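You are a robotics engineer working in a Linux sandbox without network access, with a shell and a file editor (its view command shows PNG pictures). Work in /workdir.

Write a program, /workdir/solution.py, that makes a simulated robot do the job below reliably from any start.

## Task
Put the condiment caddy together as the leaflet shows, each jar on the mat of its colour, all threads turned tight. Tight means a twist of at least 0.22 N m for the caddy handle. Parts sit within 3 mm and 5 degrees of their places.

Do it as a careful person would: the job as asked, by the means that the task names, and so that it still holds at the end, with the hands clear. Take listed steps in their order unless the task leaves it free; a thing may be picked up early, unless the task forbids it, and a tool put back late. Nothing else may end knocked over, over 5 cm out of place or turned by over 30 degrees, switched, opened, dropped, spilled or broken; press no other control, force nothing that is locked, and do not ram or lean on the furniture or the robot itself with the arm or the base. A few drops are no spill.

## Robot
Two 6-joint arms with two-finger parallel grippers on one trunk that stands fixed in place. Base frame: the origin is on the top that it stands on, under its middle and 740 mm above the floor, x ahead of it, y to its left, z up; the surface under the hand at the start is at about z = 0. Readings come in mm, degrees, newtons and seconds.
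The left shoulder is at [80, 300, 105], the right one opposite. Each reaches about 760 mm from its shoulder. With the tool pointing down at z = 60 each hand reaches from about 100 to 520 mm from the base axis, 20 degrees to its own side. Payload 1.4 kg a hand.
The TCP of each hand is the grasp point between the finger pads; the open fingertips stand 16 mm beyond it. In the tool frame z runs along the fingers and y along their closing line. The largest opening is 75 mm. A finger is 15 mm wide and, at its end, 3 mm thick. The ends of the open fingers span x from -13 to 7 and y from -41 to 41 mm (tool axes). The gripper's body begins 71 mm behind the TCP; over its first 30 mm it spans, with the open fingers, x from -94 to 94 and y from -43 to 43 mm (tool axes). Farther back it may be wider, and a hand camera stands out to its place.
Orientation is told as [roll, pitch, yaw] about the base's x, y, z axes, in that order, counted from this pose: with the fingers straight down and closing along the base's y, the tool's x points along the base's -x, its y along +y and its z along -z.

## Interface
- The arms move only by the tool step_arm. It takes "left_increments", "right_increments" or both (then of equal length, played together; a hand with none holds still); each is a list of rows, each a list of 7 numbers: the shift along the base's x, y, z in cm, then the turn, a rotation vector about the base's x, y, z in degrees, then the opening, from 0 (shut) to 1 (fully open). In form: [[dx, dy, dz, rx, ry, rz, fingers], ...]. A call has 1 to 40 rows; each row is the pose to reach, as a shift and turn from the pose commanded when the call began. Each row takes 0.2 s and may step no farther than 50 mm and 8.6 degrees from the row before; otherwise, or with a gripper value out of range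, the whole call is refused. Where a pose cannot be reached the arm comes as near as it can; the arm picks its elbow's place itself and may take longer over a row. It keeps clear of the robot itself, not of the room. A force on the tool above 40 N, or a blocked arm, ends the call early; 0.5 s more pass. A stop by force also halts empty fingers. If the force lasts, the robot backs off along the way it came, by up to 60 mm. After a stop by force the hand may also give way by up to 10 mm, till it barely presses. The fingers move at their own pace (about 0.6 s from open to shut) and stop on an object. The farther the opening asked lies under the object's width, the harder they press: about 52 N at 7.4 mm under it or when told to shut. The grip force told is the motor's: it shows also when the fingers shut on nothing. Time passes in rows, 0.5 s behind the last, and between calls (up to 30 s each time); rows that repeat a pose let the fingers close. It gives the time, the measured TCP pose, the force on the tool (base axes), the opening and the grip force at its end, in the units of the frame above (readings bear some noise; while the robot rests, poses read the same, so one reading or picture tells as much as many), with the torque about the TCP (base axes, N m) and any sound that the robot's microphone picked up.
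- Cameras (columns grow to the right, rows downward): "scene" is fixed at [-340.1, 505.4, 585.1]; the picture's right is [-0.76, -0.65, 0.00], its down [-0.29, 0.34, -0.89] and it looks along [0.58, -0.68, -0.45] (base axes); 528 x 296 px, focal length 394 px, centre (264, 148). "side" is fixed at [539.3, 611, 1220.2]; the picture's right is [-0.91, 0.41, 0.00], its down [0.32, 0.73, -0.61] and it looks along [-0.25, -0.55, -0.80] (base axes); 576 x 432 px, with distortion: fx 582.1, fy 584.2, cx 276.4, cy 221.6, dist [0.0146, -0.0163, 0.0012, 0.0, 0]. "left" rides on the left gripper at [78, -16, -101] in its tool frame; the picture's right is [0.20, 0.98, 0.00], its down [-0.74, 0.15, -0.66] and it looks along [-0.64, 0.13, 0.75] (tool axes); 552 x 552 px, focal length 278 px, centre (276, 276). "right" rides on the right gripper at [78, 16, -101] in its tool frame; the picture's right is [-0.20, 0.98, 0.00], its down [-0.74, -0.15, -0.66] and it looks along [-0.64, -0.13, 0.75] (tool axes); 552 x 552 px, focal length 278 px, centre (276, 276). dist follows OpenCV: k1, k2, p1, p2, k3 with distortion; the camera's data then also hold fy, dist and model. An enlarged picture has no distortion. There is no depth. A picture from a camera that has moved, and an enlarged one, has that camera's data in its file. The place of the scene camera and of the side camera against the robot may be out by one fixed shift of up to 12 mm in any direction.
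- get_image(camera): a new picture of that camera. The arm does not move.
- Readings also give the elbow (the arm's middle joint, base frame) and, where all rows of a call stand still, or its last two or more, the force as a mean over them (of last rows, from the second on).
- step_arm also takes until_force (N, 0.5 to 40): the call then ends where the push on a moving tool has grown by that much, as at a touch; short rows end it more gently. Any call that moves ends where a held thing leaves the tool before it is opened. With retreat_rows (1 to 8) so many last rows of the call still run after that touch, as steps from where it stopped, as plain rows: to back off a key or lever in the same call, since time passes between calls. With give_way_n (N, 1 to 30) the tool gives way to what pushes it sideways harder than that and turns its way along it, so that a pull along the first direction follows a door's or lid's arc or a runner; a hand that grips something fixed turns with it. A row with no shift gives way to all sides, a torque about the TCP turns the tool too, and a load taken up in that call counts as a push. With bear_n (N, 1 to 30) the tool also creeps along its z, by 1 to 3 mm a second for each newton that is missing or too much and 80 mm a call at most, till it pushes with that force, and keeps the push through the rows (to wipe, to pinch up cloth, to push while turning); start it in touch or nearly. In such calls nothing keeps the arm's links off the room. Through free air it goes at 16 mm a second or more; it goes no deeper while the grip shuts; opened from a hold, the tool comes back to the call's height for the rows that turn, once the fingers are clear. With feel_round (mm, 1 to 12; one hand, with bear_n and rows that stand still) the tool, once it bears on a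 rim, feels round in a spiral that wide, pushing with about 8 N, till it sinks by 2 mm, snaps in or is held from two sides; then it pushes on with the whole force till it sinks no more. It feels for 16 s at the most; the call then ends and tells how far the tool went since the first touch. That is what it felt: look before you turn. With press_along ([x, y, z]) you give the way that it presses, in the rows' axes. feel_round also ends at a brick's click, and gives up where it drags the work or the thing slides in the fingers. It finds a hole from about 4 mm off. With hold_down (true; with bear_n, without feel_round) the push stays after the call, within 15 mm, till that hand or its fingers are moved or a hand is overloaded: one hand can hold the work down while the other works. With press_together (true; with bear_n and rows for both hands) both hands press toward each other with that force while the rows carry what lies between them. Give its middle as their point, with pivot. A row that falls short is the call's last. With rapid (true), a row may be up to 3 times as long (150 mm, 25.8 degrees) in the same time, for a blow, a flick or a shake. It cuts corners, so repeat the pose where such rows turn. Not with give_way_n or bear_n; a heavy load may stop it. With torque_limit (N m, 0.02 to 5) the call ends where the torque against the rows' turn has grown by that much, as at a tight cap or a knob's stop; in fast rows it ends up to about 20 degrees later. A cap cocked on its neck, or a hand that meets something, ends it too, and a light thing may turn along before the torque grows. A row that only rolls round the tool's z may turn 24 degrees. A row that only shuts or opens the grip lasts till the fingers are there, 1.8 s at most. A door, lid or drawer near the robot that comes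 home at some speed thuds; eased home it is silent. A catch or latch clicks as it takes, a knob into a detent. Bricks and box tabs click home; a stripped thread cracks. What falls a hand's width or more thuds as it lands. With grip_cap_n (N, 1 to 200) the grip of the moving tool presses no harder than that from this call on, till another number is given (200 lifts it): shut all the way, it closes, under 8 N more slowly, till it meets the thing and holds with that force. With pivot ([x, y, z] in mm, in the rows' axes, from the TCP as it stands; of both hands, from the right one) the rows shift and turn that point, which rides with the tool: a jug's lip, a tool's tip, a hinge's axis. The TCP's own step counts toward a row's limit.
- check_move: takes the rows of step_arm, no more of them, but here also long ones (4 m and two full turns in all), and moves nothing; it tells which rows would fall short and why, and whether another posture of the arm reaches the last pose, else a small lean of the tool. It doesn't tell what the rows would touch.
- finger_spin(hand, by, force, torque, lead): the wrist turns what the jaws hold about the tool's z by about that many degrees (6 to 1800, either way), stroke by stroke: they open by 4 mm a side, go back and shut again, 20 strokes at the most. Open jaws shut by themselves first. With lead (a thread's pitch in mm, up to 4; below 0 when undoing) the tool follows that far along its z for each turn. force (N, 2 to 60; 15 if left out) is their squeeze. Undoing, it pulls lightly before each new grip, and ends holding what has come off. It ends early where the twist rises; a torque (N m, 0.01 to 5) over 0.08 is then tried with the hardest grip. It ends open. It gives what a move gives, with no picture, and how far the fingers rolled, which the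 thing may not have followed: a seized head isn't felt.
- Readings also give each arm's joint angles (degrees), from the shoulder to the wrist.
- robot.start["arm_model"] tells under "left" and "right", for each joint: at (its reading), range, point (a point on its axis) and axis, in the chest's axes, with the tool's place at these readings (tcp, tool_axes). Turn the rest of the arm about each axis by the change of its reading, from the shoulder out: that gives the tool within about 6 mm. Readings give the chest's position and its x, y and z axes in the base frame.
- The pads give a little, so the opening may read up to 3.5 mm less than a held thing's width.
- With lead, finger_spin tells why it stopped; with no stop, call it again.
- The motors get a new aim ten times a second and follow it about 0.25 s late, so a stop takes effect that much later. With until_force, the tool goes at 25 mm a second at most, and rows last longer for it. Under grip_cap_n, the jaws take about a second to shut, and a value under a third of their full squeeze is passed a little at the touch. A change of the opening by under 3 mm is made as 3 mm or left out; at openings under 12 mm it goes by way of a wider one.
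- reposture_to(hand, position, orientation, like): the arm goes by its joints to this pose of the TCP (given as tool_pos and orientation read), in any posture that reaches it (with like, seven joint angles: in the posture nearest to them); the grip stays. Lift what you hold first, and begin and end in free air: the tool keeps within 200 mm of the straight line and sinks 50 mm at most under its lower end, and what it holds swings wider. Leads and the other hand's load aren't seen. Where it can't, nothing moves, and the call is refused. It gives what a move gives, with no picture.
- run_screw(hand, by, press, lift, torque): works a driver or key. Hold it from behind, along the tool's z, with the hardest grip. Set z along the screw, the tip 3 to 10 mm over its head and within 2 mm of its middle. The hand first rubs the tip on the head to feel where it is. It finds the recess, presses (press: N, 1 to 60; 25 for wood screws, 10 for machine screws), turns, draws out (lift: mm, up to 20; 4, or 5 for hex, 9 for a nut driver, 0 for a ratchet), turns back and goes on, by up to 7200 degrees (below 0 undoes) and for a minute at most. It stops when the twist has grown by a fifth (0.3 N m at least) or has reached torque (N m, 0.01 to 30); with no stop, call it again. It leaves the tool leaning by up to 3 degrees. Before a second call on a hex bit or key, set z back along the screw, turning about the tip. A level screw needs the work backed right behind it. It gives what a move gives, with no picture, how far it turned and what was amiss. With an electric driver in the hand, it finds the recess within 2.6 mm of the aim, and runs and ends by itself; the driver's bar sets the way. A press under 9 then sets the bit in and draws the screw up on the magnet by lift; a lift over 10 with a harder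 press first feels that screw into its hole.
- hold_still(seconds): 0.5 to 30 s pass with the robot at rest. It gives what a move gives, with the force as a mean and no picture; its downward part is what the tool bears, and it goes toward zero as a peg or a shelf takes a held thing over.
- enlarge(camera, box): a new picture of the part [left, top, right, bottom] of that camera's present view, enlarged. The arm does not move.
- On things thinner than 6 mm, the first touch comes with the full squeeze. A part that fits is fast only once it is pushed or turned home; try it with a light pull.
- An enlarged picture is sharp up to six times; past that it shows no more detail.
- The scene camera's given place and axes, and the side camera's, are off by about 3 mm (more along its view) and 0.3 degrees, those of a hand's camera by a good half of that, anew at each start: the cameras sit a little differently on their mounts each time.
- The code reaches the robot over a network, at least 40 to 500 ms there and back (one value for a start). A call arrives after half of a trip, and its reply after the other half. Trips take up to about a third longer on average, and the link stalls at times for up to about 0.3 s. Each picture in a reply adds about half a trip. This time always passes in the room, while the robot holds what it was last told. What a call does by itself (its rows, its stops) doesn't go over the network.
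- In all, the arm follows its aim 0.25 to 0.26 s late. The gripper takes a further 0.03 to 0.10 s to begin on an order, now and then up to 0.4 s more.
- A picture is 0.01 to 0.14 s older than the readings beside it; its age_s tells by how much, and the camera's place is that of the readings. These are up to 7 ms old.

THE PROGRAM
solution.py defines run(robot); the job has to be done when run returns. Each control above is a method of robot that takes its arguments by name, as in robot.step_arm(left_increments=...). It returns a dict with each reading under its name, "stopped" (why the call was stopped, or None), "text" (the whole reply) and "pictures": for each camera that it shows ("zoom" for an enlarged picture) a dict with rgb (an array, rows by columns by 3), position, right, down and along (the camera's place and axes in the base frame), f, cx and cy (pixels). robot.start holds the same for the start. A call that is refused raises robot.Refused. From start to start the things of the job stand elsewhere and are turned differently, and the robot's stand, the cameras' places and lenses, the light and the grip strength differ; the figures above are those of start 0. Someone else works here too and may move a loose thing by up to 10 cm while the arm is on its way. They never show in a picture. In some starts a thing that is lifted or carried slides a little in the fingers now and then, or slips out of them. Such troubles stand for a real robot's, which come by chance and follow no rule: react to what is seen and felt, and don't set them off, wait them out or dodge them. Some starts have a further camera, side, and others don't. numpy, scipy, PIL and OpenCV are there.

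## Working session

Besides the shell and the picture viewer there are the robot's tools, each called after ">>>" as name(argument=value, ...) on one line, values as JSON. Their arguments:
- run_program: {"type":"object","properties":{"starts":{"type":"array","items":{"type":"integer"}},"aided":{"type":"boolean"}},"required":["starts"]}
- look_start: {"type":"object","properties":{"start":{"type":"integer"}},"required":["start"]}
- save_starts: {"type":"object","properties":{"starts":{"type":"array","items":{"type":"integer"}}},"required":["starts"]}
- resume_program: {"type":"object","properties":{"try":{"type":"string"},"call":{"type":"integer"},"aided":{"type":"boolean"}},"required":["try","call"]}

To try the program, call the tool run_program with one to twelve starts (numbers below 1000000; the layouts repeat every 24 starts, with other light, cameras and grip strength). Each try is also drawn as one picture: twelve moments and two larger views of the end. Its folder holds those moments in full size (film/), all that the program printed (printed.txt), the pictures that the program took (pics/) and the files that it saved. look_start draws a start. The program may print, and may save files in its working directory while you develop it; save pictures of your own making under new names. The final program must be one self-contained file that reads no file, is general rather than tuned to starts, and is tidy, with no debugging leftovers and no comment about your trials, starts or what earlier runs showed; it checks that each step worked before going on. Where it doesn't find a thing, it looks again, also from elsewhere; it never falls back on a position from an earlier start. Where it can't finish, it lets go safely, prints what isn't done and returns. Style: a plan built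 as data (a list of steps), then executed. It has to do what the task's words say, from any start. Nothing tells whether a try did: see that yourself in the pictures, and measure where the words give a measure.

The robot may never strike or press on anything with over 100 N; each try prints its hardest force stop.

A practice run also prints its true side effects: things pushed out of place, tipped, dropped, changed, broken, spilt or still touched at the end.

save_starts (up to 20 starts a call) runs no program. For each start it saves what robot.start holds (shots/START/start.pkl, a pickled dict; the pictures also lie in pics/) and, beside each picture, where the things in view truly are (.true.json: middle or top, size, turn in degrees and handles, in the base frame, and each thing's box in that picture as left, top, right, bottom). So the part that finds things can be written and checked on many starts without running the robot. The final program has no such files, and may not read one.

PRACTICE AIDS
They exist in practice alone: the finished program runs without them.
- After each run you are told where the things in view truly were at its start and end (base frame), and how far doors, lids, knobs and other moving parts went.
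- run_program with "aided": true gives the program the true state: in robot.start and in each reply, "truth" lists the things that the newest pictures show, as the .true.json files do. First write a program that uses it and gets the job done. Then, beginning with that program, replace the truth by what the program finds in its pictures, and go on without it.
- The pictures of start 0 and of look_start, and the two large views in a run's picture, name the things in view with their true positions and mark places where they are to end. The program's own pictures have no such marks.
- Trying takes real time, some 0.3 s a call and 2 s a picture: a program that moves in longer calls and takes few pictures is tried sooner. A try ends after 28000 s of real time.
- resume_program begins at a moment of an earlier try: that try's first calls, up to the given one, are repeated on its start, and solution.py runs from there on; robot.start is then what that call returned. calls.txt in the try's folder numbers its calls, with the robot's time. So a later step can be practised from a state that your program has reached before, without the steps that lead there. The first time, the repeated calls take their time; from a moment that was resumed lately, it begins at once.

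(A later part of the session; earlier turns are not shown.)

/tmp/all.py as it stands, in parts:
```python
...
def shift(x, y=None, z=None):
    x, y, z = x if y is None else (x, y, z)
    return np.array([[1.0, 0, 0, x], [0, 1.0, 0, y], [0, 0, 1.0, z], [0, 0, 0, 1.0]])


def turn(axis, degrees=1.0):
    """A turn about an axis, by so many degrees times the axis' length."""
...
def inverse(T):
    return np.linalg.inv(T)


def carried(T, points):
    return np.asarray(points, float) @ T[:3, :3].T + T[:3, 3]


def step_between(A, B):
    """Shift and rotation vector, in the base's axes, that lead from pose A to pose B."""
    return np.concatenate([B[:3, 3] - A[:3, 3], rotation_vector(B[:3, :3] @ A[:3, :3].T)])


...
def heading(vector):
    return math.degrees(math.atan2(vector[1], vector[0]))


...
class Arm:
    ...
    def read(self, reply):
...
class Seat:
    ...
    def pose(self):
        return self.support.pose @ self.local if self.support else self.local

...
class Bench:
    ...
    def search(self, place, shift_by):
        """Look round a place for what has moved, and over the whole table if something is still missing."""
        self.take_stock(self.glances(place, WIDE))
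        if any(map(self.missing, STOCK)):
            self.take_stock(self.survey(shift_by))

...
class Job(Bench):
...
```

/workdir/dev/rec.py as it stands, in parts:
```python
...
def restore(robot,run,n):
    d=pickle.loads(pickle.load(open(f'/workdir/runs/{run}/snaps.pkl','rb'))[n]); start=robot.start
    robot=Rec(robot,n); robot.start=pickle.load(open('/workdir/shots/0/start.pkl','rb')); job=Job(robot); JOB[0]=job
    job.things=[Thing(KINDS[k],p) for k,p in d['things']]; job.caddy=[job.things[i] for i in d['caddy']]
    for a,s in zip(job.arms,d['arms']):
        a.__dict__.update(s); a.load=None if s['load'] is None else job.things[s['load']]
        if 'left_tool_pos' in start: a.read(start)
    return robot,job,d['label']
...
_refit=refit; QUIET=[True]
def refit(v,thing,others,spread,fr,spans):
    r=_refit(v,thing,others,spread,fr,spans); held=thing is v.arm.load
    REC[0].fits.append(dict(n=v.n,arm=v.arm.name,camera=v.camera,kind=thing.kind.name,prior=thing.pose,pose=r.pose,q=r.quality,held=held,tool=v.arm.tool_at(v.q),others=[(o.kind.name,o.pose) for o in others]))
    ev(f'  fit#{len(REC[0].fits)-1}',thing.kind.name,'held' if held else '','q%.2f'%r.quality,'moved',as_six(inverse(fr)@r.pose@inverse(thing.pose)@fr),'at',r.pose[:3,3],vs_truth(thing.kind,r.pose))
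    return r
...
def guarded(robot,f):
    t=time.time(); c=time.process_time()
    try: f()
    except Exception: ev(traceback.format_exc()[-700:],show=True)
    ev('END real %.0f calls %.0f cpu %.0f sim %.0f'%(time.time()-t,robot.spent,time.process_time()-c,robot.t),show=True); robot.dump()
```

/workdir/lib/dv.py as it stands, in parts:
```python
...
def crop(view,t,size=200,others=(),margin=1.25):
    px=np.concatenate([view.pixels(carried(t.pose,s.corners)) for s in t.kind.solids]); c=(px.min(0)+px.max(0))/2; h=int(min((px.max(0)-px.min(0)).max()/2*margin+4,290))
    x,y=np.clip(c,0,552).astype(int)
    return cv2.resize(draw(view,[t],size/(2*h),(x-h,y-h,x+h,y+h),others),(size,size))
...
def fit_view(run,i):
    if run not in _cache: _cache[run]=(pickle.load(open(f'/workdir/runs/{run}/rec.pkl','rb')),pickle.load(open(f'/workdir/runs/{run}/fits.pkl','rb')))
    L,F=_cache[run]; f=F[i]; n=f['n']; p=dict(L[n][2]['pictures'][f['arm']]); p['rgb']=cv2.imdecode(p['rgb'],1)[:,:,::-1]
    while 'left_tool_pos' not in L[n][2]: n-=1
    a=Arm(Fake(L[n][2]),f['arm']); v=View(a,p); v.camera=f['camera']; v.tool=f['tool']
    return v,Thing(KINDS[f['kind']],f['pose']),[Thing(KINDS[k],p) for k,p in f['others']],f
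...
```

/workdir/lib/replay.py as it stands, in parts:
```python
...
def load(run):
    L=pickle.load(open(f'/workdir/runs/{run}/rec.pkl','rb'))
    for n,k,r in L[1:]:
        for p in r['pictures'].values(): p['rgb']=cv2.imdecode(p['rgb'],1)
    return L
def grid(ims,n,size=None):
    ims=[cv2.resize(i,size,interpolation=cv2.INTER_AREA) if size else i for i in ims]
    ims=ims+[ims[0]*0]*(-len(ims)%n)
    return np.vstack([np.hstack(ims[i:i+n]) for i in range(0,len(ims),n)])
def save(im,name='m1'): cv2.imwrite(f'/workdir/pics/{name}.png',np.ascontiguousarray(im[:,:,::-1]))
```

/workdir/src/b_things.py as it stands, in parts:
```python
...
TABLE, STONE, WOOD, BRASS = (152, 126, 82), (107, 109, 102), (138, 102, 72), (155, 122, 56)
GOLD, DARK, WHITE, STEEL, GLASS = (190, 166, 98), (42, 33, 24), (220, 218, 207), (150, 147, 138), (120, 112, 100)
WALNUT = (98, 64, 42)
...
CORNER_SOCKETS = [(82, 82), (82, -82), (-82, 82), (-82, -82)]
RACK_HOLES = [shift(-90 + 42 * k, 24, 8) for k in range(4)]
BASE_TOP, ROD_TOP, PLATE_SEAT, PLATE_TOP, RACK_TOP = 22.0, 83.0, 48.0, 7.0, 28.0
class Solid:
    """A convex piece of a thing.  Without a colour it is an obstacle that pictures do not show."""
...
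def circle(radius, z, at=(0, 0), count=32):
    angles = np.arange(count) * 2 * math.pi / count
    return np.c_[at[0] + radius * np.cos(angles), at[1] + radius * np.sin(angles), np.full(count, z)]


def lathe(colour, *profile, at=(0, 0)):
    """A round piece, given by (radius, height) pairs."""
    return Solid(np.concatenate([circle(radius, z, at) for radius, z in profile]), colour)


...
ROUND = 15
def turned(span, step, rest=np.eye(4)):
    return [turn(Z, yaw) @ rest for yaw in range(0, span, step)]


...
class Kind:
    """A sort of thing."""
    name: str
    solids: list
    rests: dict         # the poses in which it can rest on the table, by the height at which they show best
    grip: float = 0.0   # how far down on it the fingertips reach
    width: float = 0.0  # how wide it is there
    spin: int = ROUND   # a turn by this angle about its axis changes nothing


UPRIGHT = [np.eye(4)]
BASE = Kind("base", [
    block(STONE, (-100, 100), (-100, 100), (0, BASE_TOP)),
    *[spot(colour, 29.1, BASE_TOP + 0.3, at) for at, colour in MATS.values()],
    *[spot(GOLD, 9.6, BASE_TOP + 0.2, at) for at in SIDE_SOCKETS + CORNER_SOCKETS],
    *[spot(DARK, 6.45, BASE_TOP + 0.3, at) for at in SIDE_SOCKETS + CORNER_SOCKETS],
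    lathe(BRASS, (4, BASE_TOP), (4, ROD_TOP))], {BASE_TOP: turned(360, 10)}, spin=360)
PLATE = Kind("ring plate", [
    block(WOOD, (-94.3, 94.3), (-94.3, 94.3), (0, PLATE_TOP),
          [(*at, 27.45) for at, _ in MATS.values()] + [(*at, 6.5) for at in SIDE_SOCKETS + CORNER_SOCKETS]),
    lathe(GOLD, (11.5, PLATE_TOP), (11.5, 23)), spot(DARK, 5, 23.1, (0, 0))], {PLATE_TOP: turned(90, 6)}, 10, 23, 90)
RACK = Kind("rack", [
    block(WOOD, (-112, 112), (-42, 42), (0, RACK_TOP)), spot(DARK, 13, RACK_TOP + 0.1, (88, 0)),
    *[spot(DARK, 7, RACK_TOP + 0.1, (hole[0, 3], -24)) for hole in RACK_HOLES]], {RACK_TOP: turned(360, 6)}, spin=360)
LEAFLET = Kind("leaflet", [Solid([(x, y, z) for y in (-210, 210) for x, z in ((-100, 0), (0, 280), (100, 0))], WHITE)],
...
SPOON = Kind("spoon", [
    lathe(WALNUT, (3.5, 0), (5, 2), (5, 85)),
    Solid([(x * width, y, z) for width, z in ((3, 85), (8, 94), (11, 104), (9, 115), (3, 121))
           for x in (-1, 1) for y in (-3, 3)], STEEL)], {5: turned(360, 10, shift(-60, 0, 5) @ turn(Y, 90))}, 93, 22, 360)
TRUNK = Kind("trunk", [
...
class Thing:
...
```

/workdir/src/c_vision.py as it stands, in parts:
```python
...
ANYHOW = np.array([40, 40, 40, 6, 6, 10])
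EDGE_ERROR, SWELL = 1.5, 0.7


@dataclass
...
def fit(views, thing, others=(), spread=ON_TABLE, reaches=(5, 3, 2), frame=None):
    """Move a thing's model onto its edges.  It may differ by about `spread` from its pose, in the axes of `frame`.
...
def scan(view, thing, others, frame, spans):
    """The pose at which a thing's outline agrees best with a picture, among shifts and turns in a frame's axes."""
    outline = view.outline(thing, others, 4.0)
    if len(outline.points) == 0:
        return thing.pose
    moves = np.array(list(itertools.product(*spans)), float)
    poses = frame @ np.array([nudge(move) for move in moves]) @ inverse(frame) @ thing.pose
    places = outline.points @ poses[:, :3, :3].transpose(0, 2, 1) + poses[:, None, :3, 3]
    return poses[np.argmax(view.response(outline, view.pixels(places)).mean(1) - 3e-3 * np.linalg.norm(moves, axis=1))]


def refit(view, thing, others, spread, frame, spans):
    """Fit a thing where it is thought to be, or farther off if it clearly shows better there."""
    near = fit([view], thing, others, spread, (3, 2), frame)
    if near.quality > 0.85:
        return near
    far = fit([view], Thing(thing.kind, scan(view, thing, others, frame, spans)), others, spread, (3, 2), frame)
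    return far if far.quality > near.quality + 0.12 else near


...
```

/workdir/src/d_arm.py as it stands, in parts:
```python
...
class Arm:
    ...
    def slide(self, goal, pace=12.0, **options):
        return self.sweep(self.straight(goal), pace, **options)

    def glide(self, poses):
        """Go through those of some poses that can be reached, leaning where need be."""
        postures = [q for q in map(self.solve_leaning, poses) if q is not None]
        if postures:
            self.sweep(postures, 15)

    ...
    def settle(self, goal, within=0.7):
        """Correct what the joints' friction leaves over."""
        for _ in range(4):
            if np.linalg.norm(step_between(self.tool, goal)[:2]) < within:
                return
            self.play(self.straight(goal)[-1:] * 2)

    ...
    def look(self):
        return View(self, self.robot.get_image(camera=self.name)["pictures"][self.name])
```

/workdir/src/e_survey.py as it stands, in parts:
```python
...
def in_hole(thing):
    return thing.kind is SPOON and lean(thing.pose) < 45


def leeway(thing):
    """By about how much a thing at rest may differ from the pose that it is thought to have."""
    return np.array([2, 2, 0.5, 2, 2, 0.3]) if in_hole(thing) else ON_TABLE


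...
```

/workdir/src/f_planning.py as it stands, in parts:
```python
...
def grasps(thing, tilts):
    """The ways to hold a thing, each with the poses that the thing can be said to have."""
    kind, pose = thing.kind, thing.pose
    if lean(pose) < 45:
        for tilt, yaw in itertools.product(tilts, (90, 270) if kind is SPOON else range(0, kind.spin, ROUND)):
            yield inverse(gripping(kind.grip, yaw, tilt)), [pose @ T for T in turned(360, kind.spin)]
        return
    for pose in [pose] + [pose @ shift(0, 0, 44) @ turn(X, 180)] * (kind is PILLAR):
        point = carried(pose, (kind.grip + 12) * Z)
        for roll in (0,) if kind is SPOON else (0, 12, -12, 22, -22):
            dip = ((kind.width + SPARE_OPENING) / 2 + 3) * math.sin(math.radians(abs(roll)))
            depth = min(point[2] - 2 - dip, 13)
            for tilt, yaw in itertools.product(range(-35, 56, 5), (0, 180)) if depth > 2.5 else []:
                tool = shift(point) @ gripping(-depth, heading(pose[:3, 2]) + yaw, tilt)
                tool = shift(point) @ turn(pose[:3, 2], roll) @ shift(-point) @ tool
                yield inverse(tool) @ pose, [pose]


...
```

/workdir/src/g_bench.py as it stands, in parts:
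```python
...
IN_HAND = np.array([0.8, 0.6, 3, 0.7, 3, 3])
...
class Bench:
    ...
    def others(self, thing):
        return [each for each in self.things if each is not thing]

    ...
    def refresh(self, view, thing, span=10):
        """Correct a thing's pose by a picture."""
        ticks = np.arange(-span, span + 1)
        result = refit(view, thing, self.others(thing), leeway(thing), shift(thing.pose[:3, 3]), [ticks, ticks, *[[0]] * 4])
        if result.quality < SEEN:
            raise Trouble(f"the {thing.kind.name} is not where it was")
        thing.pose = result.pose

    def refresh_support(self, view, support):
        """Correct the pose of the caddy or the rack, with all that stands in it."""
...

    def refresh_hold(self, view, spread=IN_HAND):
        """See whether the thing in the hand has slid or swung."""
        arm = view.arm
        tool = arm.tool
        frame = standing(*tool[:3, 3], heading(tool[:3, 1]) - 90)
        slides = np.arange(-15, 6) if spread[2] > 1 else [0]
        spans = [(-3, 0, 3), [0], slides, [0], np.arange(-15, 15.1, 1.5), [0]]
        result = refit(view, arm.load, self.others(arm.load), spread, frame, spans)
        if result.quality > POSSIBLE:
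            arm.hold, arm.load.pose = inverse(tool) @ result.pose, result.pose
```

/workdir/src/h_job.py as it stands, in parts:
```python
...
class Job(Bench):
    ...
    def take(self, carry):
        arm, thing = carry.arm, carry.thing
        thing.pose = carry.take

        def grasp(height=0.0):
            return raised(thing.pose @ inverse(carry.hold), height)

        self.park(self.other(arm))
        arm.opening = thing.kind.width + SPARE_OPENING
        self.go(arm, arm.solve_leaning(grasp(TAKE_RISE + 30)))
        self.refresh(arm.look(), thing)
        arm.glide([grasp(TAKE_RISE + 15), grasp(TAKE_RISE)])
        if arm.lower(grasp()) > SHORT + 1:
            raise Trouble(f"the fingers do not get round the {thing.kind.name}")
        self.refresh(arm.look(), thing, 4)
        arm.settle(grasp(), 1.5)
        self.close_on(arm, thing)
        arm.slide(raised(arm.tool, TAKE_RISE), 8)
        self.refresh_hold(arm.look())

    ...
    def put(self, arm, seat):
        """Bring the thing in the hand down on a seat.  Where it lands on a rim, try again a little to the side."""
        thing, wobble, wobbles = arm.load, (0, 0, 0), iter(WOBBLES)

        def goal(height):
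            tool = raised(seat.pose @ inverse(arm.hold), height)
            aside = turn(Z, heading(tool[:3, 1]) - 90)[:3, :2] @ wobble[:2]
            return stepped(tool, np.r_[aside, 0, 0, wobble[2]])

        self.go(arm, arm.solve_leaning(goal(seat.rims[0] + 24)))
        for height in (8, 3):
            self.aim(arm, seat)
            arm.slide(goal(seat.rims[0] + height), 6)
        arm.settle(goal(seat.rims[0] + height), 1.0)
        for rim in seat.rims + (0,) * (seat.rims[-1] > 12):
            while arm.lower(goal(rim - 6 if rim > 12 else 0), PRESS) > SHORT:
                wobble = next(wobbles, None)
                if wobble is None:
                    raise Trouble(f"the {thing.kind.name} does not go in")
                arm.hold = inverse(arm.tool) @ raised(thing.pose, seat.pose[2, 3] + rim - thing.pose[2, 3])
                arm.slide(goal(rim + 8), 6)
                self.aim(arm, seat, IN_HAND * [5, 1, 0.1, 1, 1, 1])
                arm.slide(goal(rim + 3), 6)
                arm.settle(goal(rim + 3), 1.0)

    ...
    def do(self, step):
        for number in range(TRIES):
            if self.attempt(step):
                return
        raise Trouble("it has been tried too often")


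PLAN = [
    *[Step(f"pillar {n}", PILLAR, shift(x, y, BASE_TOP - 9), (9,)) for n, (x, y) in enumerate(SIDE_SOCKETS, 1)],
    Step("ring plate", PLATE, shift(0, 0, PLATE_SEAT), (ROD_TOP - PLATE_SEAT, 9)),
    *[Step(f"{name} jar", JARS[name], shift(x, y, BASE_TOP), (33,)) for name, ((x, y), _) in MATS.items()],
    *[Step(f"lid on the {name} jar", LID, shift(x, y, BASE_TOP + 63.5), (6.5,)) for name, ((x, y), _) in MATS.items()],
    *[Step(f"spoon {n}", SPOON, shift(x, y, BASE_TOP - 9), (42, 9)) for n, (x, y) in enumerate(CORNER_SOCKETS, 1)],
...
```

```bash
cd /workdir && mkdir -p bak/src3 && cp src/* bak/src3/ && python3 - <<'E'
def sub(f,a,b,n=1):
    s=open(f).read(); assert s.count(a)>=1,(f,a); open(f,'w').write(s.replace(a,b))
sub('src/b_things.py','RACK_HOLES = [shift(-90 + 42 * k, 24, 8) for k in range(4)]','RACK_HOLES = [shift(-90 + 42 * k, y, 8) for y in (24, -24) for k in range(4)]')
sub('src/b_things.py','(hole[0, 3], -24))','hole[:2, 3])')
sub('src/b_things.py','STEEL, GLASS = (190, 166, 98), (42, 33, 24), (220, 218, 207), (150, 147, 138)','STEEL, GLASS = (190, 166, 98), (42, 33, 24), (220, 218, 207), (130, 127, 120)')
sub('src/b_things.py','''    lathe(WALNUT, (3.5, 0), (5, 2), (5, 85)),
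    Solid([(x * width, y, z) for width, z in ((3, 85), (8, 94), (11, 104), (9, 115), (3, 121))
           for x in (-1, 1) for y in (-3, 3)], STEEL)], {5: turned(360, 10, shift(-60, 0, 5) @ turn(Y, 90))}, 93, 22, 360)''',
'''    lathe(WALNUT, (3.5, 0), (5, 2), (5, 83), (3.5, 85)),
    Solid([(10.8 * x, y, 105 + 15.5 * z) for size, y in ((1, -1), (0.85, 2), (0.5, 4.5)) for x, z, _ in circle(size, 0, count=20)],
          STEEL)], {5: turned(360, 10, shift(-60, 0, 5) @ turn(Y, 90))}, 88, 22, 360)''')
# scans in stages
sub('src/c_vision.py','''def refit(view, thing, others, spread, frame, spans):
    """Fit a thing where it is thought to be, or farther off if it clearly shows better there."""
    near = fit([view], thing, others, spread, (3, 2), frame)
    if near.quality > 0.85:
        return near
    far = fit([view], Thing(thing.kind, scan(view, thing, others, frame, spans)), others, spread, (3, 2), frame)
    return far if far.quality > near.quality + 0.12 else near''','''def refit(view, thing, others, spread, frame, scans):
    """Fit a thing where it is thought to be, or farther off if one of some scans clearly shows it better there."""
    best = fit([view], thing, others, spread, (3, 2), frame)
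    for spans in scans:
        if best.quality < 0.85:
            guess = scan(view, Thing(thing.kind, best.pose), others, frame, spans)
            far = fit([view], Thing(thing.kind, guess), others, spread, (3, 2), frame)
            best = far if far.quality > best.quality + 0.12 else best
    return best''')
sub('src/c_vision.py','''    """The pose at which a thing's outline agrees best with a picture, among shifts and turns in a frame's axes."""''','''    """The pose at which a thing's outline agrees best with a picture, among shifts and turns in a frame's axes.

    `spans` gives the values to try for some of x, y, z, roll, pitch and yaw.
    """''')
sub('src/c_vision.py','itertools.product(*spans)), float)','itertools.product(*(spans.get(name, [0]) for name in FREEDOMS))), float)')
sub('src/c_vision.py','EDGE_ERROR, SWELL = 1.5, 0.7\n','EDGE_ERROR, SWELL = 1.5, 0.7\nFREEDOMS = ("x", "y", "z", "roll", "pitch", "yaw")\n')
sub('src/g_bench.py','''        ticks = np.arange(-span, span + 1)
        result = refit(view, thing, self.others(thing), leeway(thing), shift(thing.pose[:3, 3]), [ticks, ticks, *[[0]] * 4])
''','''        spans = dict.fromkeys(("roll", "pitch") if in_hole(thing) else ("x", "y"), range(-span, span + 1))
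        result = refit(view, thing, self.others(thing), leeway(thing), shift(thing.pose[:3, 3]), [spans])
''')
sub('src/g_bench.py','''        slides = np.arange(-15, 6) if spread[2] > 1 else [0]
        spans = [(-3, 0, 3), [0], slides, [0], np.arange(-15, 15.1, 1.5), [0]]
        result = refit(view, arm.load, self.others(arm.load), spread, frame, spans)
''','''        swings = np.arange(-15, 15.1, 1.5)
        scans = [dict(x=(-3, 0, 3), z=range(-15, 6), pitch=swings)]
        if arm.load.kind is PLATE:
            scans = [dict(z=range(-12, 4, 3), pitch=swings[7:14], yaw=swings), *scans]
        result = refit(view, arm.load, self.others(arm.load), spread, frame, scans)
''')
sub('src/e_survey.py','np.array([2, 2, 0.5, 2, 2, 0.3])','np.array([1, 1, 0.3, 1.5, 1.5, 0.3])')
E
cat > /tmp/a.py <<'E'
import sys; sys.path.insert(0,'/workdir/lib')
from dv import *
def bench(v,t,o):
    b=Job.__new__(Job); b.arms=[v.arm,v.arm]; b.things=[t]+o; b.caddy=[x for x in o if x.kind is BASE]; return b
ims=[]
for i in (117,118):
    v,t,o,f=fit_view('014_start0',i); t.pose=f['prior'] if i==117 else last; b=bench(v,t,o); rack=[x for x in o if x.kind is RACK][0]
    if i==118: rack.pose=lr
    b.refresh_support(v,rack); print(t.pose[:3,3]); b.refresh(v,t); print(t.pose[:3,3],carried(t.pose,105*Z), fit([v],t,o,leeway(t)).quality); ims.append(crop(v,t,400,o)); last=t.pose; lr=rack.pose
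for run,ids in (('014_start3',(38,39,41,43,45)),('014_start0',(38,39,41))):
  for i in ids:
    v,t,o,f=fit_view(run,i); t.pose=f['prior']; b=bench(v,t,o); a=v.arm; a.errors=pickle.loads(pickle.load(open(f'runs/{run}/snaps.pkl','rb')).popitem()[1])['arms'][a.side<0]['errors']; a.load=t
    t0=time.time(); b.refresh_hold(v); print(i,step_between(f['prior'],t.pose),fit([v],t,o,IN_HAND,(2,)).quality,time.time()-t0,heading((inverse(a.tool)@f['prior'])[:2,1][::-1])); ims.append(crop(v,t,400,o))
save(grid(ims,4))
E
timeout 100 python3 /tmp/a.py
```

```text
[ 404.  -421.4    8.2]
[ 404.  -421.3    8.2] [ 403.5 -421.1  113.2] 0.8782585859298706
[ 404.3 -419.4    8.5]
[ 404.2 -419.6    8.5] [ 403.7 -419.1  113.5] 0.6878575086593628
38 [ 0.4 -0.7  1.  -0.1 -0.5  7.1] 0.8884239792823792 0.3362271785736084 -29.523865796912915
39 [-0.1 -0.8  0.9 -0.5  0.2  6.9] 0.8957878947257996 0.1995391845703125 -29.523865796912915
41 [ 0.1 -0.6  0.9 -0.5  0.2  7. ] 0.8818438053131104 0.19571137428283691 -29.523865796912915
43 [ 0.4 -0.6  5.1 -0.6  0.2  6.9] 0.8988945484161377 0.5207479000091553 -29.523865796912904
45 [ 0.4 -0.1  0.5  0.4  0.3  7. ] 0.9070830345153809 0.19875860214233398 -29.523865796912897
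38 [ 0.1  0.7  0.2  0.3 -0.4 -6.5] 0.8662470579147339 0.18842768669128418 -13.087489118205953
39 [-1.  -0.5 -8.5 -0.  -1.1 -5.9] 0.8730878233909607 0.1986398696899414 -14.311248029289846
41 [-0.7  0.1 -0.6  0.2 -1.4 -2.5] 0.8764166235923767 0.1968672275543213 -17.16236875151602
```

View /workdir/pics/m1.png

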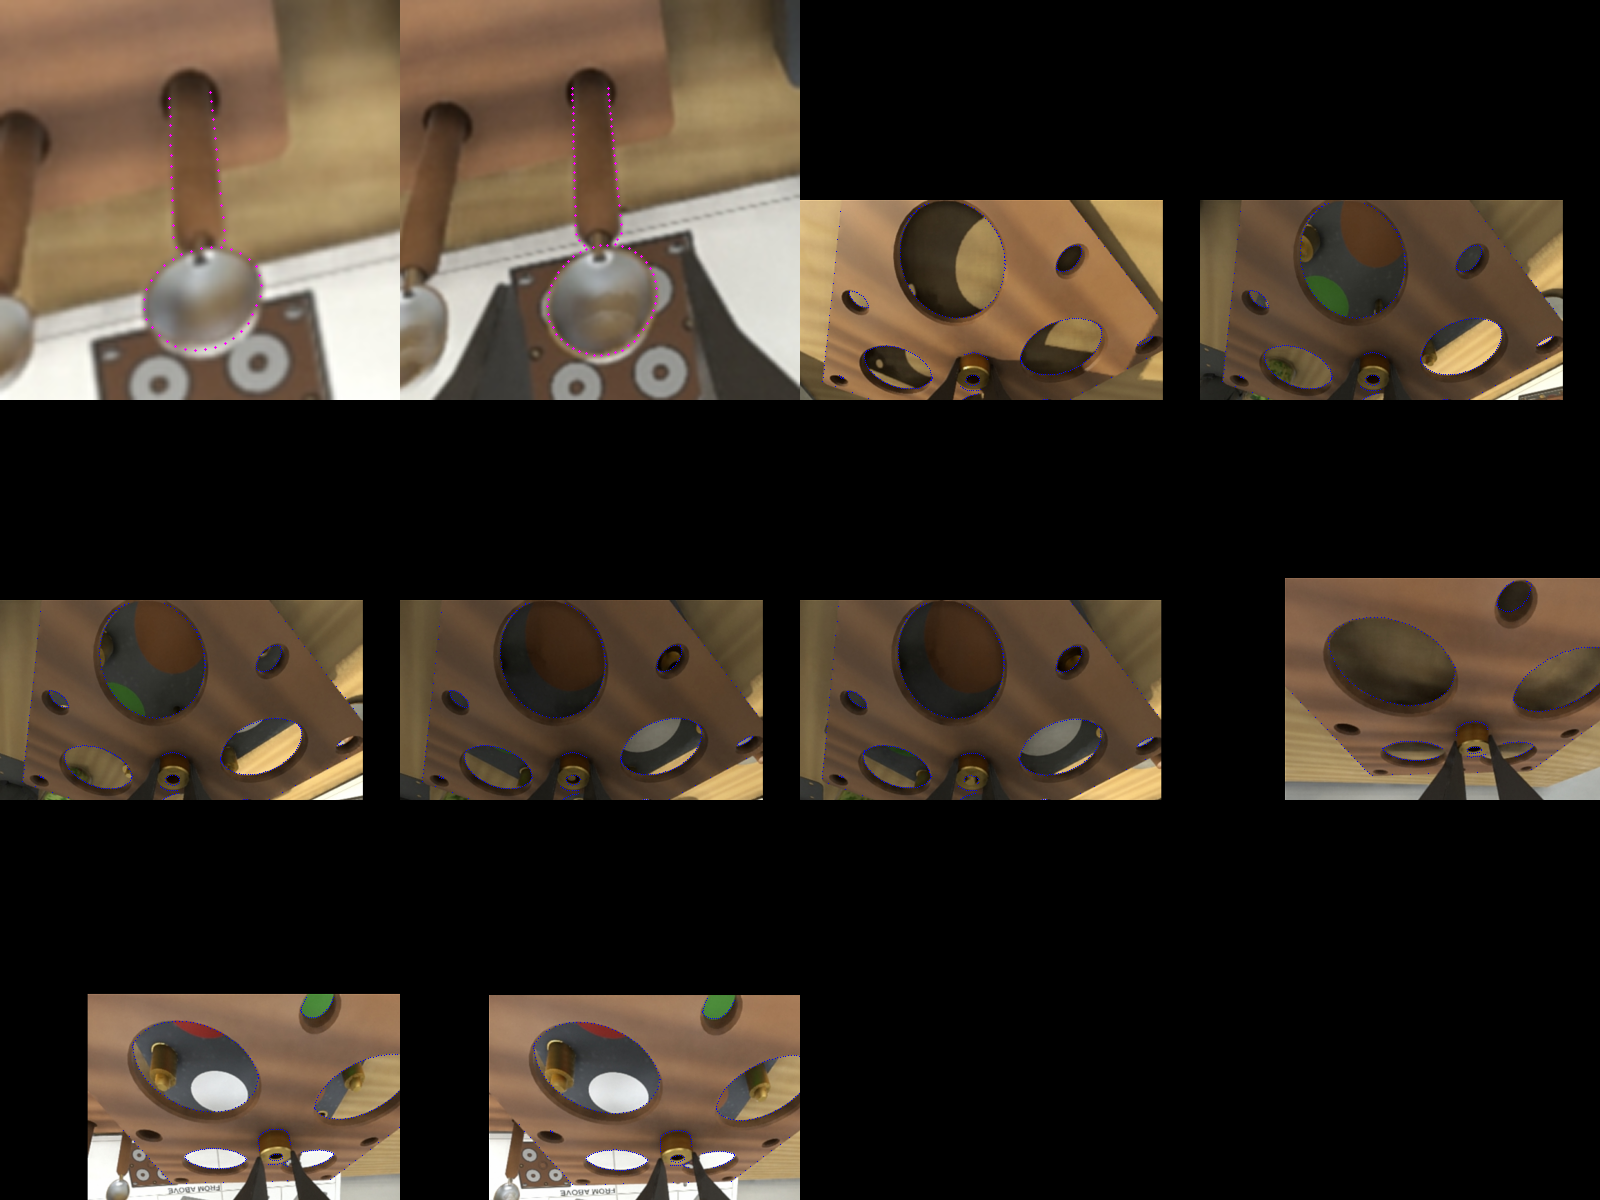

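```bash
cd /workdir && grep -h " held " runs/014_start*/log.txt | awk '{print}' | python3 -c "
import sys,re
for l in sys.stdin:
    m=re.search(r'moved \[([^\]]*)\]',l); v=[float(x) for x in m.group(1).split()]
    if abs(v[2])>2.5 or abs(v[4])>3: print(l.strip()[:170])
"; awk '/SNAP lid on the green/,/SNAP lid on the brown/' runs/014_start0/log.txt | cut -c1-200; grep SNAP runs/014_start0/log.txt | tail -4
```

```text
[162]   fit#39 ring plate held q0.47 moved [-0.6  0.1 -7.7 -0.   0.2 -3.3] at [ 314.3 -265.7  101.5] err [ 0.3 -0.7  1.1] tilt 1 yaw 3
[310]   fit#110 lid held q0.86 moved [0.1 0.  2.9 0.  2.1 0. ] at [ 512.9 -608.5   33.1] err ?
[129]   fit#20 pillar held q0.94 moved [ 0.1  0.3 -0.5 -0.   8.7 -0.2] at [ 319.8 -413.6   27.8] err [-1.9  0.1 -2.7] tilt 89
[243] SNAP lid on the green jar t=434
[243] CARRY lid on the green jar r 2.7 [271.  90.] [442.  -2.  10.   0.] [225.  -5.  10.   0.] 
[244]     r 17 rows  at [271.1  89.7  89.3] miss [ 1.   1.2 -2.6 -0.2  0.1 -0.3] F [ 0.2 -1.2 -0.1] T [-4. -1.  0.] w29.5 
[245]   fit#81 lid  q1.00 moved [ 0.6 -0.8  0.1  0.1  0.  -0. ] at [271.4  89.    1.1] err [2.4 1.9 1.1] tilt 0
[246]     r 4 rows  at [268.9  85.9  63.6] miss [-1.8 -1.8  1.6  0.1 -0.2  0.2] F [0.7 1.9 0.3] T [-2. -2. -1.] w29.5 
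[247]     r 8 rows  at [270.9  88.3  35.3] miss [ 0.2  0.6  1.3  0.  -0.1  0.2] F [-1.5 -3.5  0. ] T [-1. -1. -1.] w29.5 
[248]   fit#82 lid  q0.89 moved [ 0.7 -0.9  0.   0.  -0.  -0. ] at [272.1  88.    1.1] err [3.1 1.  1.1] tilt 0
[249]     r 2 rows  at [272.2  85.6  30.7] miss [ 0.8 -1.2 -3.4 -0.1  0.2 -0.1] F [ 0.9  1.9 -0.1] T [-6.  0. -3.] w29.5 
[250]     r 2 rows  at [272.   85.5  30.9] miss [-0.2 -0.1  0.2  0.1  0.2  0. ] F [-0.3 -0.4 -0.7] T [-2. -2. -3.] w14.5 
[251]     r 6 rows  at [271.5  84.5  58.5] miss [-0.5 -0.9 -0.4 -0.3  0.2 -0. ] F [-0.4 -0.4 -0.8] T [ 0. -5.  0.] w14.5 
[252]   fit#83 lid held q0.87 moved [ 0.2  0.4  2.   0.6  1.3 -0. ] at [271.6  86.3  30.7] err [2.8 0.4 2.5] tilt 1
[253]     r 18 rows  at [ 272.4 -221.8  149.4] miss [ 1.1  2.5  4.4  0.1 -0.6 -0.1] F [ 1.5 -0.3  0.9] T [-1.  3.  2.] w14.5 
[254]   fit#84 lid held q0.87 moved [-0.3 -0.3  0.1  0.2  1.2  0. ] at [ 274.1 -221.   121.7] err [ 1.2 -0.   0.7] tilt 2
[254]   fit#85 ring plate  q0.81 moved [ 0.1 -0.2 -0.   0.   0.  -0.1] at [ 317.7 -267.2   49.3] err [-0.3 -0.3  0.6] tilt 0 yaw -0
[255]     r 6 rows  at [ 272.6 -225.1  128.7] miss [ 0.9 -0.9 -0.2  0.  -0.1 -0.2] F [0.  0.4 0. ] T [ 1.  3. -2.] w14.5 
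[256]   fit#86 lid held q0.87 moved [-0.2 -0.2  0.1  0.1 -0.2 -0. ] at [ 274.5 -224.4  101.2] err [ 1.5 -0.5  1.1] tilt 3
[256]   fit#87 ring plate  q0.77 moved [ 0.  -0.4  0.3 -0.1  0.  -0. ] at [ 317.7 -267.6   49.6] err [-0.3 -0.6  1. ] tilt 0 yaw -0
[257]     r 3 rows  at [ 270.9 -225.4  122.3] miss [-1.  -1.3 -1.7  0.2  0.   0.1] F [-2.  -0.5 -2.3] T [ 3. -4.  1.] w14.5 
[258]     r 2 rows  at [ 271.1 -222.   123.9] miss [-0.9  2.1 -0.1 -0.1 -0.1  0.4] F [ 0.2 -0.1 -0.7] T [ 4. -1.  4.] w14.5 
[259]     r 2 rows  at [ 272.7 -225.3  124.9] miss [ 0.8 -1.1  0.8 -0.2  0.3 -0.4] F [ 0.  -0.1 -0.2] T [ 0.  2. -3.] w14.5 
[260]     r 2 rows  at [ 272.7 -224.   124.7] miss [ 0.8  0.2  0.6 -0.   0.1 -0. ] F [-0.1  0.6  0.1] T [-1.  1.  4.] w14.5 
[261]     r 5 rows  at [ 271.5 -224.7  114.3] miss [-0.4 -0.5  2.8  0.2 -0.4  0.3] F [ 0.9 -0.8  4. ] T [ 1. 12. -3.] w14.5 
[261] SNAP put t=460
[262]     r 2 rows  at [ 271.6 -224.8  114.4] miss [ 0.1 -0.1  0.1 -0.1 -0.1 -0.1] F [-0.2 -1.2  0.2] T [ 2. -1. -3.] w29.5 
[263]     r 6 rows  at [ 270.7 -224.   171.4] miss [-0.9  0.7 -3.   0.   0.2  0. ] F [-1.8 -0.2 -2.8] T [ 3. -3. -3.] w29.5 
[264]   fit#88 ring plate  q0.78 moved [ 0.   1.1 -0.2  0.1  0.1  0.1] at [ 317.7 -266.5   49.3] err [-0.3  0.5  0.6] tilt 0 yaw 0
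[264]   fit#89 lid  q0.94 moved [-0.6 -1.  -0.2 -0.   0.  -0. ] at [ 273.1 -223.7   86.8] err [0.1 0.2 1.8] tilt 0
[264] SNAP lid on the brown jar t=464
[298] SNAP put t=522
[301] SNAP lid on the white jar t=525
[317] SNAP put t=550
[320] SNAP spoon 1 t=553
```

```bash
cd /workdir && cat > lib/ed.py <<'E'
def sub(f,a,b):
    f='/workdir/src/'+f if '/' not in f else f
    s=open(f).read(); assert s.count(a)>=1,(f,a); open(f,'w').write(s.replace(a,b))
E
python3 - <<'E'
import sys; sys.path.insert(0,'lib')
from ed import sub
sub('b_things.py','''    spin: int = ROUND   # a turn by this angle about its axis changes nothing
''','''    spin: int = ROUND   # a turn by this angle about its axis changes nothing
    faces: tuple = (0,)  # the yaws from which it sits well in the fingers
''')
sub('b_things.py','''{PLATE_TOP: turned(90, 6)}, 10, 23, 90)''','''
    {PLATE_TOP: turned(90, 6)}, 9, 23, 90, (0, 22.5, 45, 67.5))''')
sub('b_things.py','''(0, 0))], 
''','''(0, 0))],
''')
sub('b_things.py','88, 22, 360)','88, 22, 360, (90, 270))')
sub('f_planning.py','(90, 270) if kind is SPOON else range(0, kind.spin, ROUND))','kind.faces)')
sub('d_arm.py','step_between(self.tool, goal)[:2]) < within','step_between(self.tool, goal)[:3] * [1, 1, 0.4]) < within')
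sub('h_job.py','''        self.refresh(arm.look(), thing)
        arm.glide(''','''        self.locate(arm.look(), thing)
        arm.glide(''')
sub('h_job.py','self.refresh(arm.look(), thing, 4)\n        arm.settle','self.locate(arm.look(), thing, 4)\n        arm.settle')
sub('h_job.py','''                arm.slide(goal(rim + 8), 6)
''','''                arm.slide(goal(rim + 8), 6)
                arm.settle(goal(rim + 8), 2.0)
''')
sub('g_bench.py','''    def refresh_hold(''','''    def locate(self, view, thing, span=10):
        """Correct a loose thing's pose; first that of the rack, if it stands in it."""
        for rack in self.things:
            if rack.kind is RACK and in_hole(thing):
                self.refresh_support(view, rack)
        self.refresh(view, thing, span)

    def refresh_hold(''')
sub('/workdir/dev/rec.py','def refit(v,thing,others,spread,fr,spans):','def refit(v,thing,others,spread,fr,spans):')
E
cat > dev/t2.py <<'E'
def run(robot):
    robot,job,label=restore(robot,'014_start0',320)
    def f():
        for step in PLAN[-5:-1]: job.do(step)
        step=PLAN[-1]
        def stop(job,arm,seat): 
            arm.look(); raise SystemError('stop')
        job.do(replace(step,then=stop))
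    guarded(robot,f)
E
./build.sh dev/t2.py; grep -n "^320\|^ *320" runs/014_start0/calls.txt | head -2
```

```text
320:320 552.7 s get_image
```

>>> resume_program(try="014_start0", call=320, aided=true)

```text
start 0: the program ran to its end; ended at 601 s after 34 calls; force stops 1, the hardest at 40 N; side effects: caddy spoon is still touched; picture: runs/015_start0/film.png
truly, at the start (base frame, mm): caddy base middle [318.0, -266.0, 42.0], turned 1.0 degrees; ring plate middle [491.0, 63.0, 12.0], turned -71.0 degrees; brass pillar middle [187.0, -257.0, 22.0], turned -134.0 degrees; condiment spoon middle [404.0, -420.0, 69.0], turned -90.0 degrees; chilli flake jar middle [110.0, -533.0, 35.0], turned 102.0 degrees; jar lid middle [369.0, -741.0, 15.0], turned 48.0 degrees; brass pillar middle [241.0, -418.0, 22.0], turned 95.0 degrees; condiment spoon middle [404.0, -462.0, 69.0], turned -90.0 degrees; sugar jar middle [168.0, 82.0, 35.0], turned -160.0 degrees; jar lid middle [207.0, 249.0, 15.0], turned 147.0 degrees; brass pillar middle [313.0, -404.0, 22.0], turned -60.0 degrees; condiment spoon middle [404.0, -504.0, 69.0], turned -90.0 degrees; fish sauce jar middle [257.0, -71.0, 35.0], turned -120.0 degrees; jar lid middle [269.0, 87.0, 15.0], turned -106.0 degrees; brass pillar middle [381.0, -667.0, 22.0], turned 85.0 degrees; condiment spoon middle [404.0, -546.0, 69.0], turned -90.0 degrees
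truly, at the end (base frame, mm): caddy base middle [318.0, -266.0, 42.0], turned 1.0 degrees; ring plate middle [317.0, -266.0, 60.0], turned -90.0 degrees; brass pillar middle [317.0, -184.0, 35.0], turned -88.0 degrees; condiment spoon middle [399.0, -184.0, 72.0], turned -58.0 degrees; chilli flake jar middle [273.0, -311.0, 57.0], turned 176.0 degrees; jar lid middle [360.0, -221.0, 100.0], turned 152.0 degrees; brass pillar middle [399.0, -264.0, 35.0], turned 126.0 degrees; condiment spoon middle [404.0, -462.0, 69.0], turned -90.0 degrees; sugar jar middle [361.0, -309.0, 57.0], turned 125.0 degrees; jar lid middle [272.0, -312.0, 100.0], turned 71.0 degrees; brass pillar middle [236.0, -268.0, 35.0], turned -74.0 degrees; condiment spoon middle [404.0, -504.0, 69.0], turned -90.0 degrees; fish sauce jar middle [360.0, -221.0, 57.0], turned -150.0 degrees; jar lid middle [273.0, -224.0, 100.0], turned -151.0 degrees; brass pillar middle [319.0, -348.0, 35.0], turned 116.0 degrees; condiment spoon middle [401.0, -346.0, 72.0], turned -104.0 degrees
[354] NOTE stopped in row 4 (right hand): the force on the tool passed its limit at 40 N (the readings are from after the stop); the commanded pose is now the measured one ['stops so far: 1, the hardest at 40 N', 'stopped in row 4 (right hand): the force on the tool passed its limit at 40 N (the readings are from after the stop); the commanded pose is now the measured one']
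[354] options)
           ~~~~~~~~~~^^^^^^^^^^^^^^^^^^^^^^^^^^^^^^^^^^^^^^
  File "solution.py", line 702, in sweep
    return self.play(np.array([np.interp(marks, rows, joint) for joint in fine.T]).T, **options)
           ~~~~~~~~~^^^^^^^^^^^^^^^^^^^^^^^^^^^^^^^^^^^^^^^^^^^^^^^^^^^^^^^^^^^^^^^^^^^^^^^^^^^^
  File "solution.py", line 1520, in _p
    r=_play(s,joints,openings,**o)
  File "solution.py", line 687, in play
    raise Trouble(f"the {self.name} arm was stopped: {reply['stopped']}")
<run_path>.Trouble: the right arm was stopped: stopped in row 4 (right hand): the force on the tool passed its limit at 40 N (the readings are from after the stop); the commanded pose is now the measured one

[354] END real 47 calls 44 cpu 4 sim 601
```

```bash
cd /workdir && cut -c1-190 runs/015_start0/log.txt | head -64
```

```text
[320] SNAP spoon 1 t=0
[320] CARRY spoon 1 r 5.5 [ 404. -421.] [364.  19.  10.   0.] [356.  11.  10.  -0.] 
[321]     r 7 rows  at [ 405.4 -424.2  172.4] miss [ 2.2 -2.9  1.9 -0.2 -0.2  0.2] F [-4.7  1.6 -3.2] T [ 2. -6.  0.] w35.2 
[322]   fit#0 rack  q0.94 moved [-0.2  0.7  0.7 -0.   0.1 -0.2] at [ 379.  -509.6    1. ] 
[322]   fit#1 spoon  q0.74 moved [ 0.1  0.2 -0.  -0.3 -0.6  0. ] at [ 404.2 -419.7    8.2] err [ 0.1  0.1 -0.6] tilt 0 yaw -0
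[323]     r 5 rows  at [ 401.3 -418.1  140.2] miss [-1.3  1.8 -0.9  0.3  0.5  0. ] F [ 4.1 -0.9  1.1] T [2. 1. 3.] w35.2 
[324]     r 8 rows  at [ 403.1 -419.1  113.4] miss [ 0.6  0.8  0.2 -0.2 -0.1 -0.2] F [ 2.7 -1.2  1.7] T [-1.  4.  1.] w35.2 
[325]   fit#2 rack  q0.89 moved [ 0.4  0.3  0.1 -0.   0.1  0.1] at [ 379.4 -509.2    1.1] 
[325]   fit#3 spoon  q0.69 moved [-0.1 -0.3 -0.  -0.3 -0.  -0. ] at [ 404.4 -419.6    8.2] err [ 0.3  0.8 -0.6] tilt 0 yaw -0
[326]     r 2 rows  at [ 402.7 -419.   112.7] miss [-0.4  0.1 -0.7  0.1  0.1  0. ] F [ 1.8 -1.3 -0.2] T [ 0. -1.  2.] w20.0 
[327]     r 6 rows  at [ 402.9 -419.   141.5] miss [ 0.2 -0.   0.8 -0.1 -0.4 -0.1] F [-1.2 -0.4 -2. ] T [-1. -1. -1.] w20.0 
[328]   fit#4 spoon held q0.74 moved [ 0.1  0.2  1.  -0.3 -0.6 -0.1] at [ 406.5 -420.    38. ] err [1.7 1.2 0.2] tilt 1 yaw -1
[329]     r 14 rows  at [ 396.2 -184.6  184.5] miss [-0.1 -0.1  0.9  0.1 -0.2 -0.1] F [1.  0.  0.3] T [ 2.  3. -1.] w20.0 
[330]   fit#5 spoon held q0.88 moved [-0.1  0.   0.4  0.2  2.  -0.4] at [ 395.4 -185.    81.3] err [ 0.2 -0.   0.5] tilt 0 yaw -1
[330]   fit#6 ring plate  q0.87 moved [ 1.3  0.1 -0.  -0.  -0.  -0.4] at [ 318.1 -266.    48.5] err [ 0.1  1.  -0.3] tilt 0 yaw 0
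[331]     r 5 rows  at [ 398.  -185.3  166.2] miss [-0.2 -0.4 -1.  -0.1  0.5  0.2] F [3.4 1.9 1.3] T [-2.  1. -2.] w20.0 
[332]   fit#7 spoon held q0.83 moved [-0.   0.2 -0.5 -0.1 -0.8 -0.4] at [ 400.4 -183.7   62.7] err [ 0.2 -1.6 -0.1] tilt 1 yaw -1
[332]   fit#8 ring plate  q0.82 moved [ 0.3 -1.4 -0.3  0.   0.   0.3] at [ 318.4 -267.4   48.2] err [ 0.4 -0.4 -0.6] tilt 0 yaw 0
[333]     r 3 rows  at [ 398.8 -186.3  162.3] miss [ 0.5 -0.2 -0.   0.  -0.3  0. ] F [ 0.4 -0.1  0.6] T [2. 0. 0.] w20.0 
[334]     r 5 rows  at [ 398.4 -185.4  149.9] miss [ 0.1  0.7 -0.4 -0.  -0.   0.1] F [1.8 0.9 0.5] T [-3.  3. -1.] w20.0 
[335]     r 10 rows  at [ 397.1 -185.5  116.8] miss [-1.2  0.6  2.5  0.2 -0.   0.1] F [2.1 0.5 1.6] T [ 0.  6. -1.] w20.0 
[335] SNAP put t=574
[336]     r 2 rows  at [ 397.2 -185.6  116.7] miss [ 0.1 -0.1 -0.1  0.   0.   0. ] F [1.  0.9 0.3] T [-3.  1.  0.] w35.0 
[337]     r 6 rows  at [ 397.1 -186.3  174. ] miss [-0.1 -0.7 -2.7  0.  -0.  -0.3] F [-3.6 -1.6 -3.1] T [ 1. -7. -3.] w35.0 
[338]   fit#9 ring plate  q0.82 moved [ 0.2  0.  -0.1  0.   0.  -0.4] at [ 318.5 -267.4   48.1] err [ 0.5 -0.4 -0.7] tilt 0 yaw -0
[338]   fit#10 spoon  q0.82 moved [-0.2  0.2 -0.   0.1 -0.9 -0. ] at [ 400.7 -185.2   13.7] err [-0.2 -1.8  1.9] tilt 0 yaw -2
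[338] SNAP spoon 2 t=577
[338] CARRY spoon 2 r 6.5 [ 404. -545.] [422.  35.  10.  -0.] [342.  -7.  10.   0.] 
[339]     r 13 rows  at [ 404.7 -544.6  176.9] miss [ 1.4 -0.2  5.9 -0.2 -0.4  0.2] F [ 3.7 -2.8  2.6] T [ 4.  5. -1.] w35.0 
[340]   fit#11 rack  q0.94 moved [-0.2 -1.2  0.7 -0.1 -0.  -0.2] at [ 379.3 -510.5    1.8] 
[340]   fit#12 spoon  q0.80 moved [ 0.  -0.   0.   0.5  0.2 -0. ] at [ 403.9 -546.5    8.8] err [ 0.3 -0.5  0.1] tilt 0 yaw -1
[341]     r 5 rows  at [ 403.4 -545.8  138.9] miss [-0.   0.7 -2.9 -0.1  0.1 -0. ] F [ 1.8 -0.5  2. ] T [-1.  9.  1.] w35.0 
[342]     r 8 rows  at [ 403.  -548.   112.3] miss [-0.4 -1.5 -1.5  0.4  0.5 -0.1] F [ 5.9 -3.8  2.2] T [ 3.  2. -4.] w35.0 
[343]   fit#13 rack  q0.86 moved [-0.4 -0.4  0.2 -0.1 -0.  -0.1] at [ 378.8 -510.8    2. ] 
[343]   fit#14 spoon  q0.72 moved [ 0.  -0.1  0.   0.1  0.3 -0. ] at [ 403.5 -547.     9.1] err [ 0.1 -1.   0.3] tilt 0 yaw -1
[344]     r 2 rows  at [ 403.3 -547.8  111.1] miss [ 0.3  0.3 -1.2 -0.1  0.1 -0. ] F [ 0.5 -1.   0.1] T [ 0. -3. -1.] w19.5 
[345]     r 6 rows  at [ 403.  -547.3  141.2] miss [-0.2  0.4  2.1 -0.2 -0.3  0.1] F [-3.   1.1 -2. ] T [ 2. -1. -2.] w19.5 
[346]   fit#15 spoon held q0.80 moved [ 0.   0.2  1.   0.3  0.1 -0.5] at [ 403.6 -546.9   40.2] err [ 0.1 -0.1  1.4] tilt 0 yaw -1
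[347]     r 15 rows  at [ 397.5 -347.9  180. ] miss [-0.9  1.3 -0.6  0.2 -0.1  0.1] F [ 1.4 -0.4  1.8] T [-1.  6. -1.] w19.5 
[348]   fit#16 spoon held q0.81 moved [-0.2 -0.4 -1.7  0.2  1.5 -0.2] at [ 397.3 -347.    77.3] err [ 0.5  0.8 -1.5] tilt 1 yaw -1
[348]   fit#17 ring plate  q0.87 moved [-0.4  0.8 -0.   0.  -0.   0.5] at [ 318.2 -266.6   48.1] err [ 0.2  0.4 -0.7] tilt 0 yaw 0
[349]     r 5 rows  at [ 399.4 -347.9  164.6] miss [ 0.4 -0.4 -1.8 -0.   0.5 -0.1] F [2.7 0.2 0.5] T [ 2. -1.  0.] w19.5 
[350]   fit#18 spoon held q0.76 moved [0.1 0.2 0.4 0.1 0.2 0.3] at [ 400.6 -347.9   62.2] err [ 0.1  1.  -1.6] tilt 2 yaw -0
[350]   fit#19 ring plate  q0.90 moved [-0.   0.2 -0.   0.  -0.   0.1] at [ 318.1 -266.3   48.1] err [ 0.1  0.6 -0.8] tilt 0 yaw 1
[351]     r 3 rows  at [ 398.8 -347.7  161.4] miss [-0.2 -0.5  0.5 -0.1 -0.1  0.1] F [ 0.6 -0.3  0.8] T [3. 1. 1.] w19.5 
[352]     r 5 rows  at [ 398.8 -347.4  154.8] miss [-0.1 -0.2  5.9 -0.1 -0.8  0.2] F [ 0.  -1.4  2.2] T [1. 6. 0.] w19.5 
[353]     r 11 rows  at [ 394.  -345.6  149. ] miss [-5.   1.5 36.1 -0.4 -3.7 -0.1] F [-3.5 -0.2 20.4] T [ 3. 17.  0.] w19.5 
[354] NOTE stopped in row 4 (right hand): the force on the tool passed its limit at 40 N (the readings are from after the stop); the commanded pose is now the measured one ['stops so far: 1,
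[354] TROUBLE the right arm was stopped: stopped in row 4 (right hand): the force on the tool passed its limit at 40 N (the readings are from after the stop); the commanded pose is now the m
[354] options)
           ~~~~~~~~~~^^^^^^^^^^^^^^^^^^^^^^^^^^^^^^^^^^^^^^
  File "solution.py", line 702, in sweep
    return self.play(np.array([np.interp(marks, rows, joint) for joint in fine.T]).T, **options)
           ~~~~~~~~~^^^^^^^^^^^^^^^^^^^^^^^^^^^^^^^^^^^^^^^^^^^^^^^^^^^^^^^^^^^^^^^^^^^^^^^^^^^^
  File "solution.py", line 1520, in _p
    r=_play(s,joints,openings,**o)
  File "solution.py", line 687, in play
    raise Trouble(f"the {self.name} arm was stopped: {reply['stopped']}")
<run_path>.Trouble: the right arm was stopped: stopped in row 4 (right hand): the force on the tool passed its limit at 40 N (the readings are from after the stop); the commanded pose is now

[354] END real 47 calls 44 cpu 4 sim 601
```

```bash
cd /workdir && cat > lib/tt.py <<'E'
import sys,pickle
run,name,a,b=sys.argv[1],sys.argv[2],int(sys.argv[3]),int(sys.argv[4])
L=pickle.load(open(f'/workdir/runs/{run}/rec.pkl','rb')); last=None
for n in sorted(L):
    if a<=n<=b and L[n][2].get('truth'):
        s=' | '.join('%d,%d,%d y%d t%d'%(*t['centre'],t['yaw'],t['tilt']) for t in L[n][2]['truth'] if any(x in t['name'] for x in name.split(',')))
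        if s!=last: print(n,s)
        last=s
E
python3 lib/tt.py 015_start0 spoon,plate 332 360
```

```text
332 318,-267,60 y-90 t0 | 399,-183,123 y-59 t1 | 404,-462,69 y-90 t0 | 404,-504,69 y-90 t0 | 404,-546,69 y-90 t0
333 318,-267,60 y-90 t0 | 400,-184,119 y-58 t1 | 404,-462,69 y-90 t0 | 404,-504,69 y-90 t0 | 404,-546,69 y-90 t0
334 318,-267,60 y-90 t0 | 399,-184,107 y-58 t1 | 404,-462,69 y-90 t0 | 404,-504,69 y-90 t0 | 404,-546,69 y-90 t0
335 318,-267,60 y-90 t0 | 398,-184,73 y-58 t1 | 404,-462,69 y-90 t0 | 404,-504,69 y-90 t0 | 404,-546,69 y-90 t0
336 318,-267,60 y-90 t0 | 399,-184,72 y-58 t0 | 404,-462,69 y-90 t0 | 404,-504,69 y-90 t0 | 404,-546,69 y-90 t0
344 318,-267,60 y-90 t0 | 399,-184,72 y-58 t0 | 404,-462,69 y-90 t0 | 404,-504,69 y-90 t0 | 404,-547,69 y-90 t1
345 318,-267,60 y-90 t0 | 399,-184,72 y-58 t0 | 404,-462,69 y-90 t0 | 404,-504,69 y-90 t0 | 404,-547,99 y-90 t0
347 318,-267,60 y-90 t0 | 399,-184,72 y-58 t0 | 404,-462,69 y-90 t0 | 404,-504,69 y-90 t0 | 398,-349,139 y-104 t1
349 318,-267,60 y-90 t0 | 399,-184,72 y-58 t0 | 404,-462,69 y-90 t0 | 404,-504,69 y-90 t0 | 401,-349,124 y-104 t2
351 318,-267,60 y-90 t0 | 399,-184,72 y-58 t0 | 404,-462,69 y-90 t0 | 404,-504,69 y-90 t0 | 401,-349,121 y-104 t3
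352 318,-267,63 y-90 t3 | 399,-184,72 y-58 t0 | 404,-462,69 y-90 t0 | 404,-504,69 y-90 t0 | 401,-349,114 y-104 t4
353 318,-267,67 y-89 t6 | 399,-184,72 y-58 t0 | 404,-462,69 y-90 t0 | 404,-504,69 y-90 t0 | 398,-347,111 y-104 t6
354 317,-266,60 y-90 t0 | 399,-184,72 y-58 t0 | 404,-462,69 y-90 t0 | 404,-504,69 y-90 t0 | 401,-346,72 y-104 t0
```

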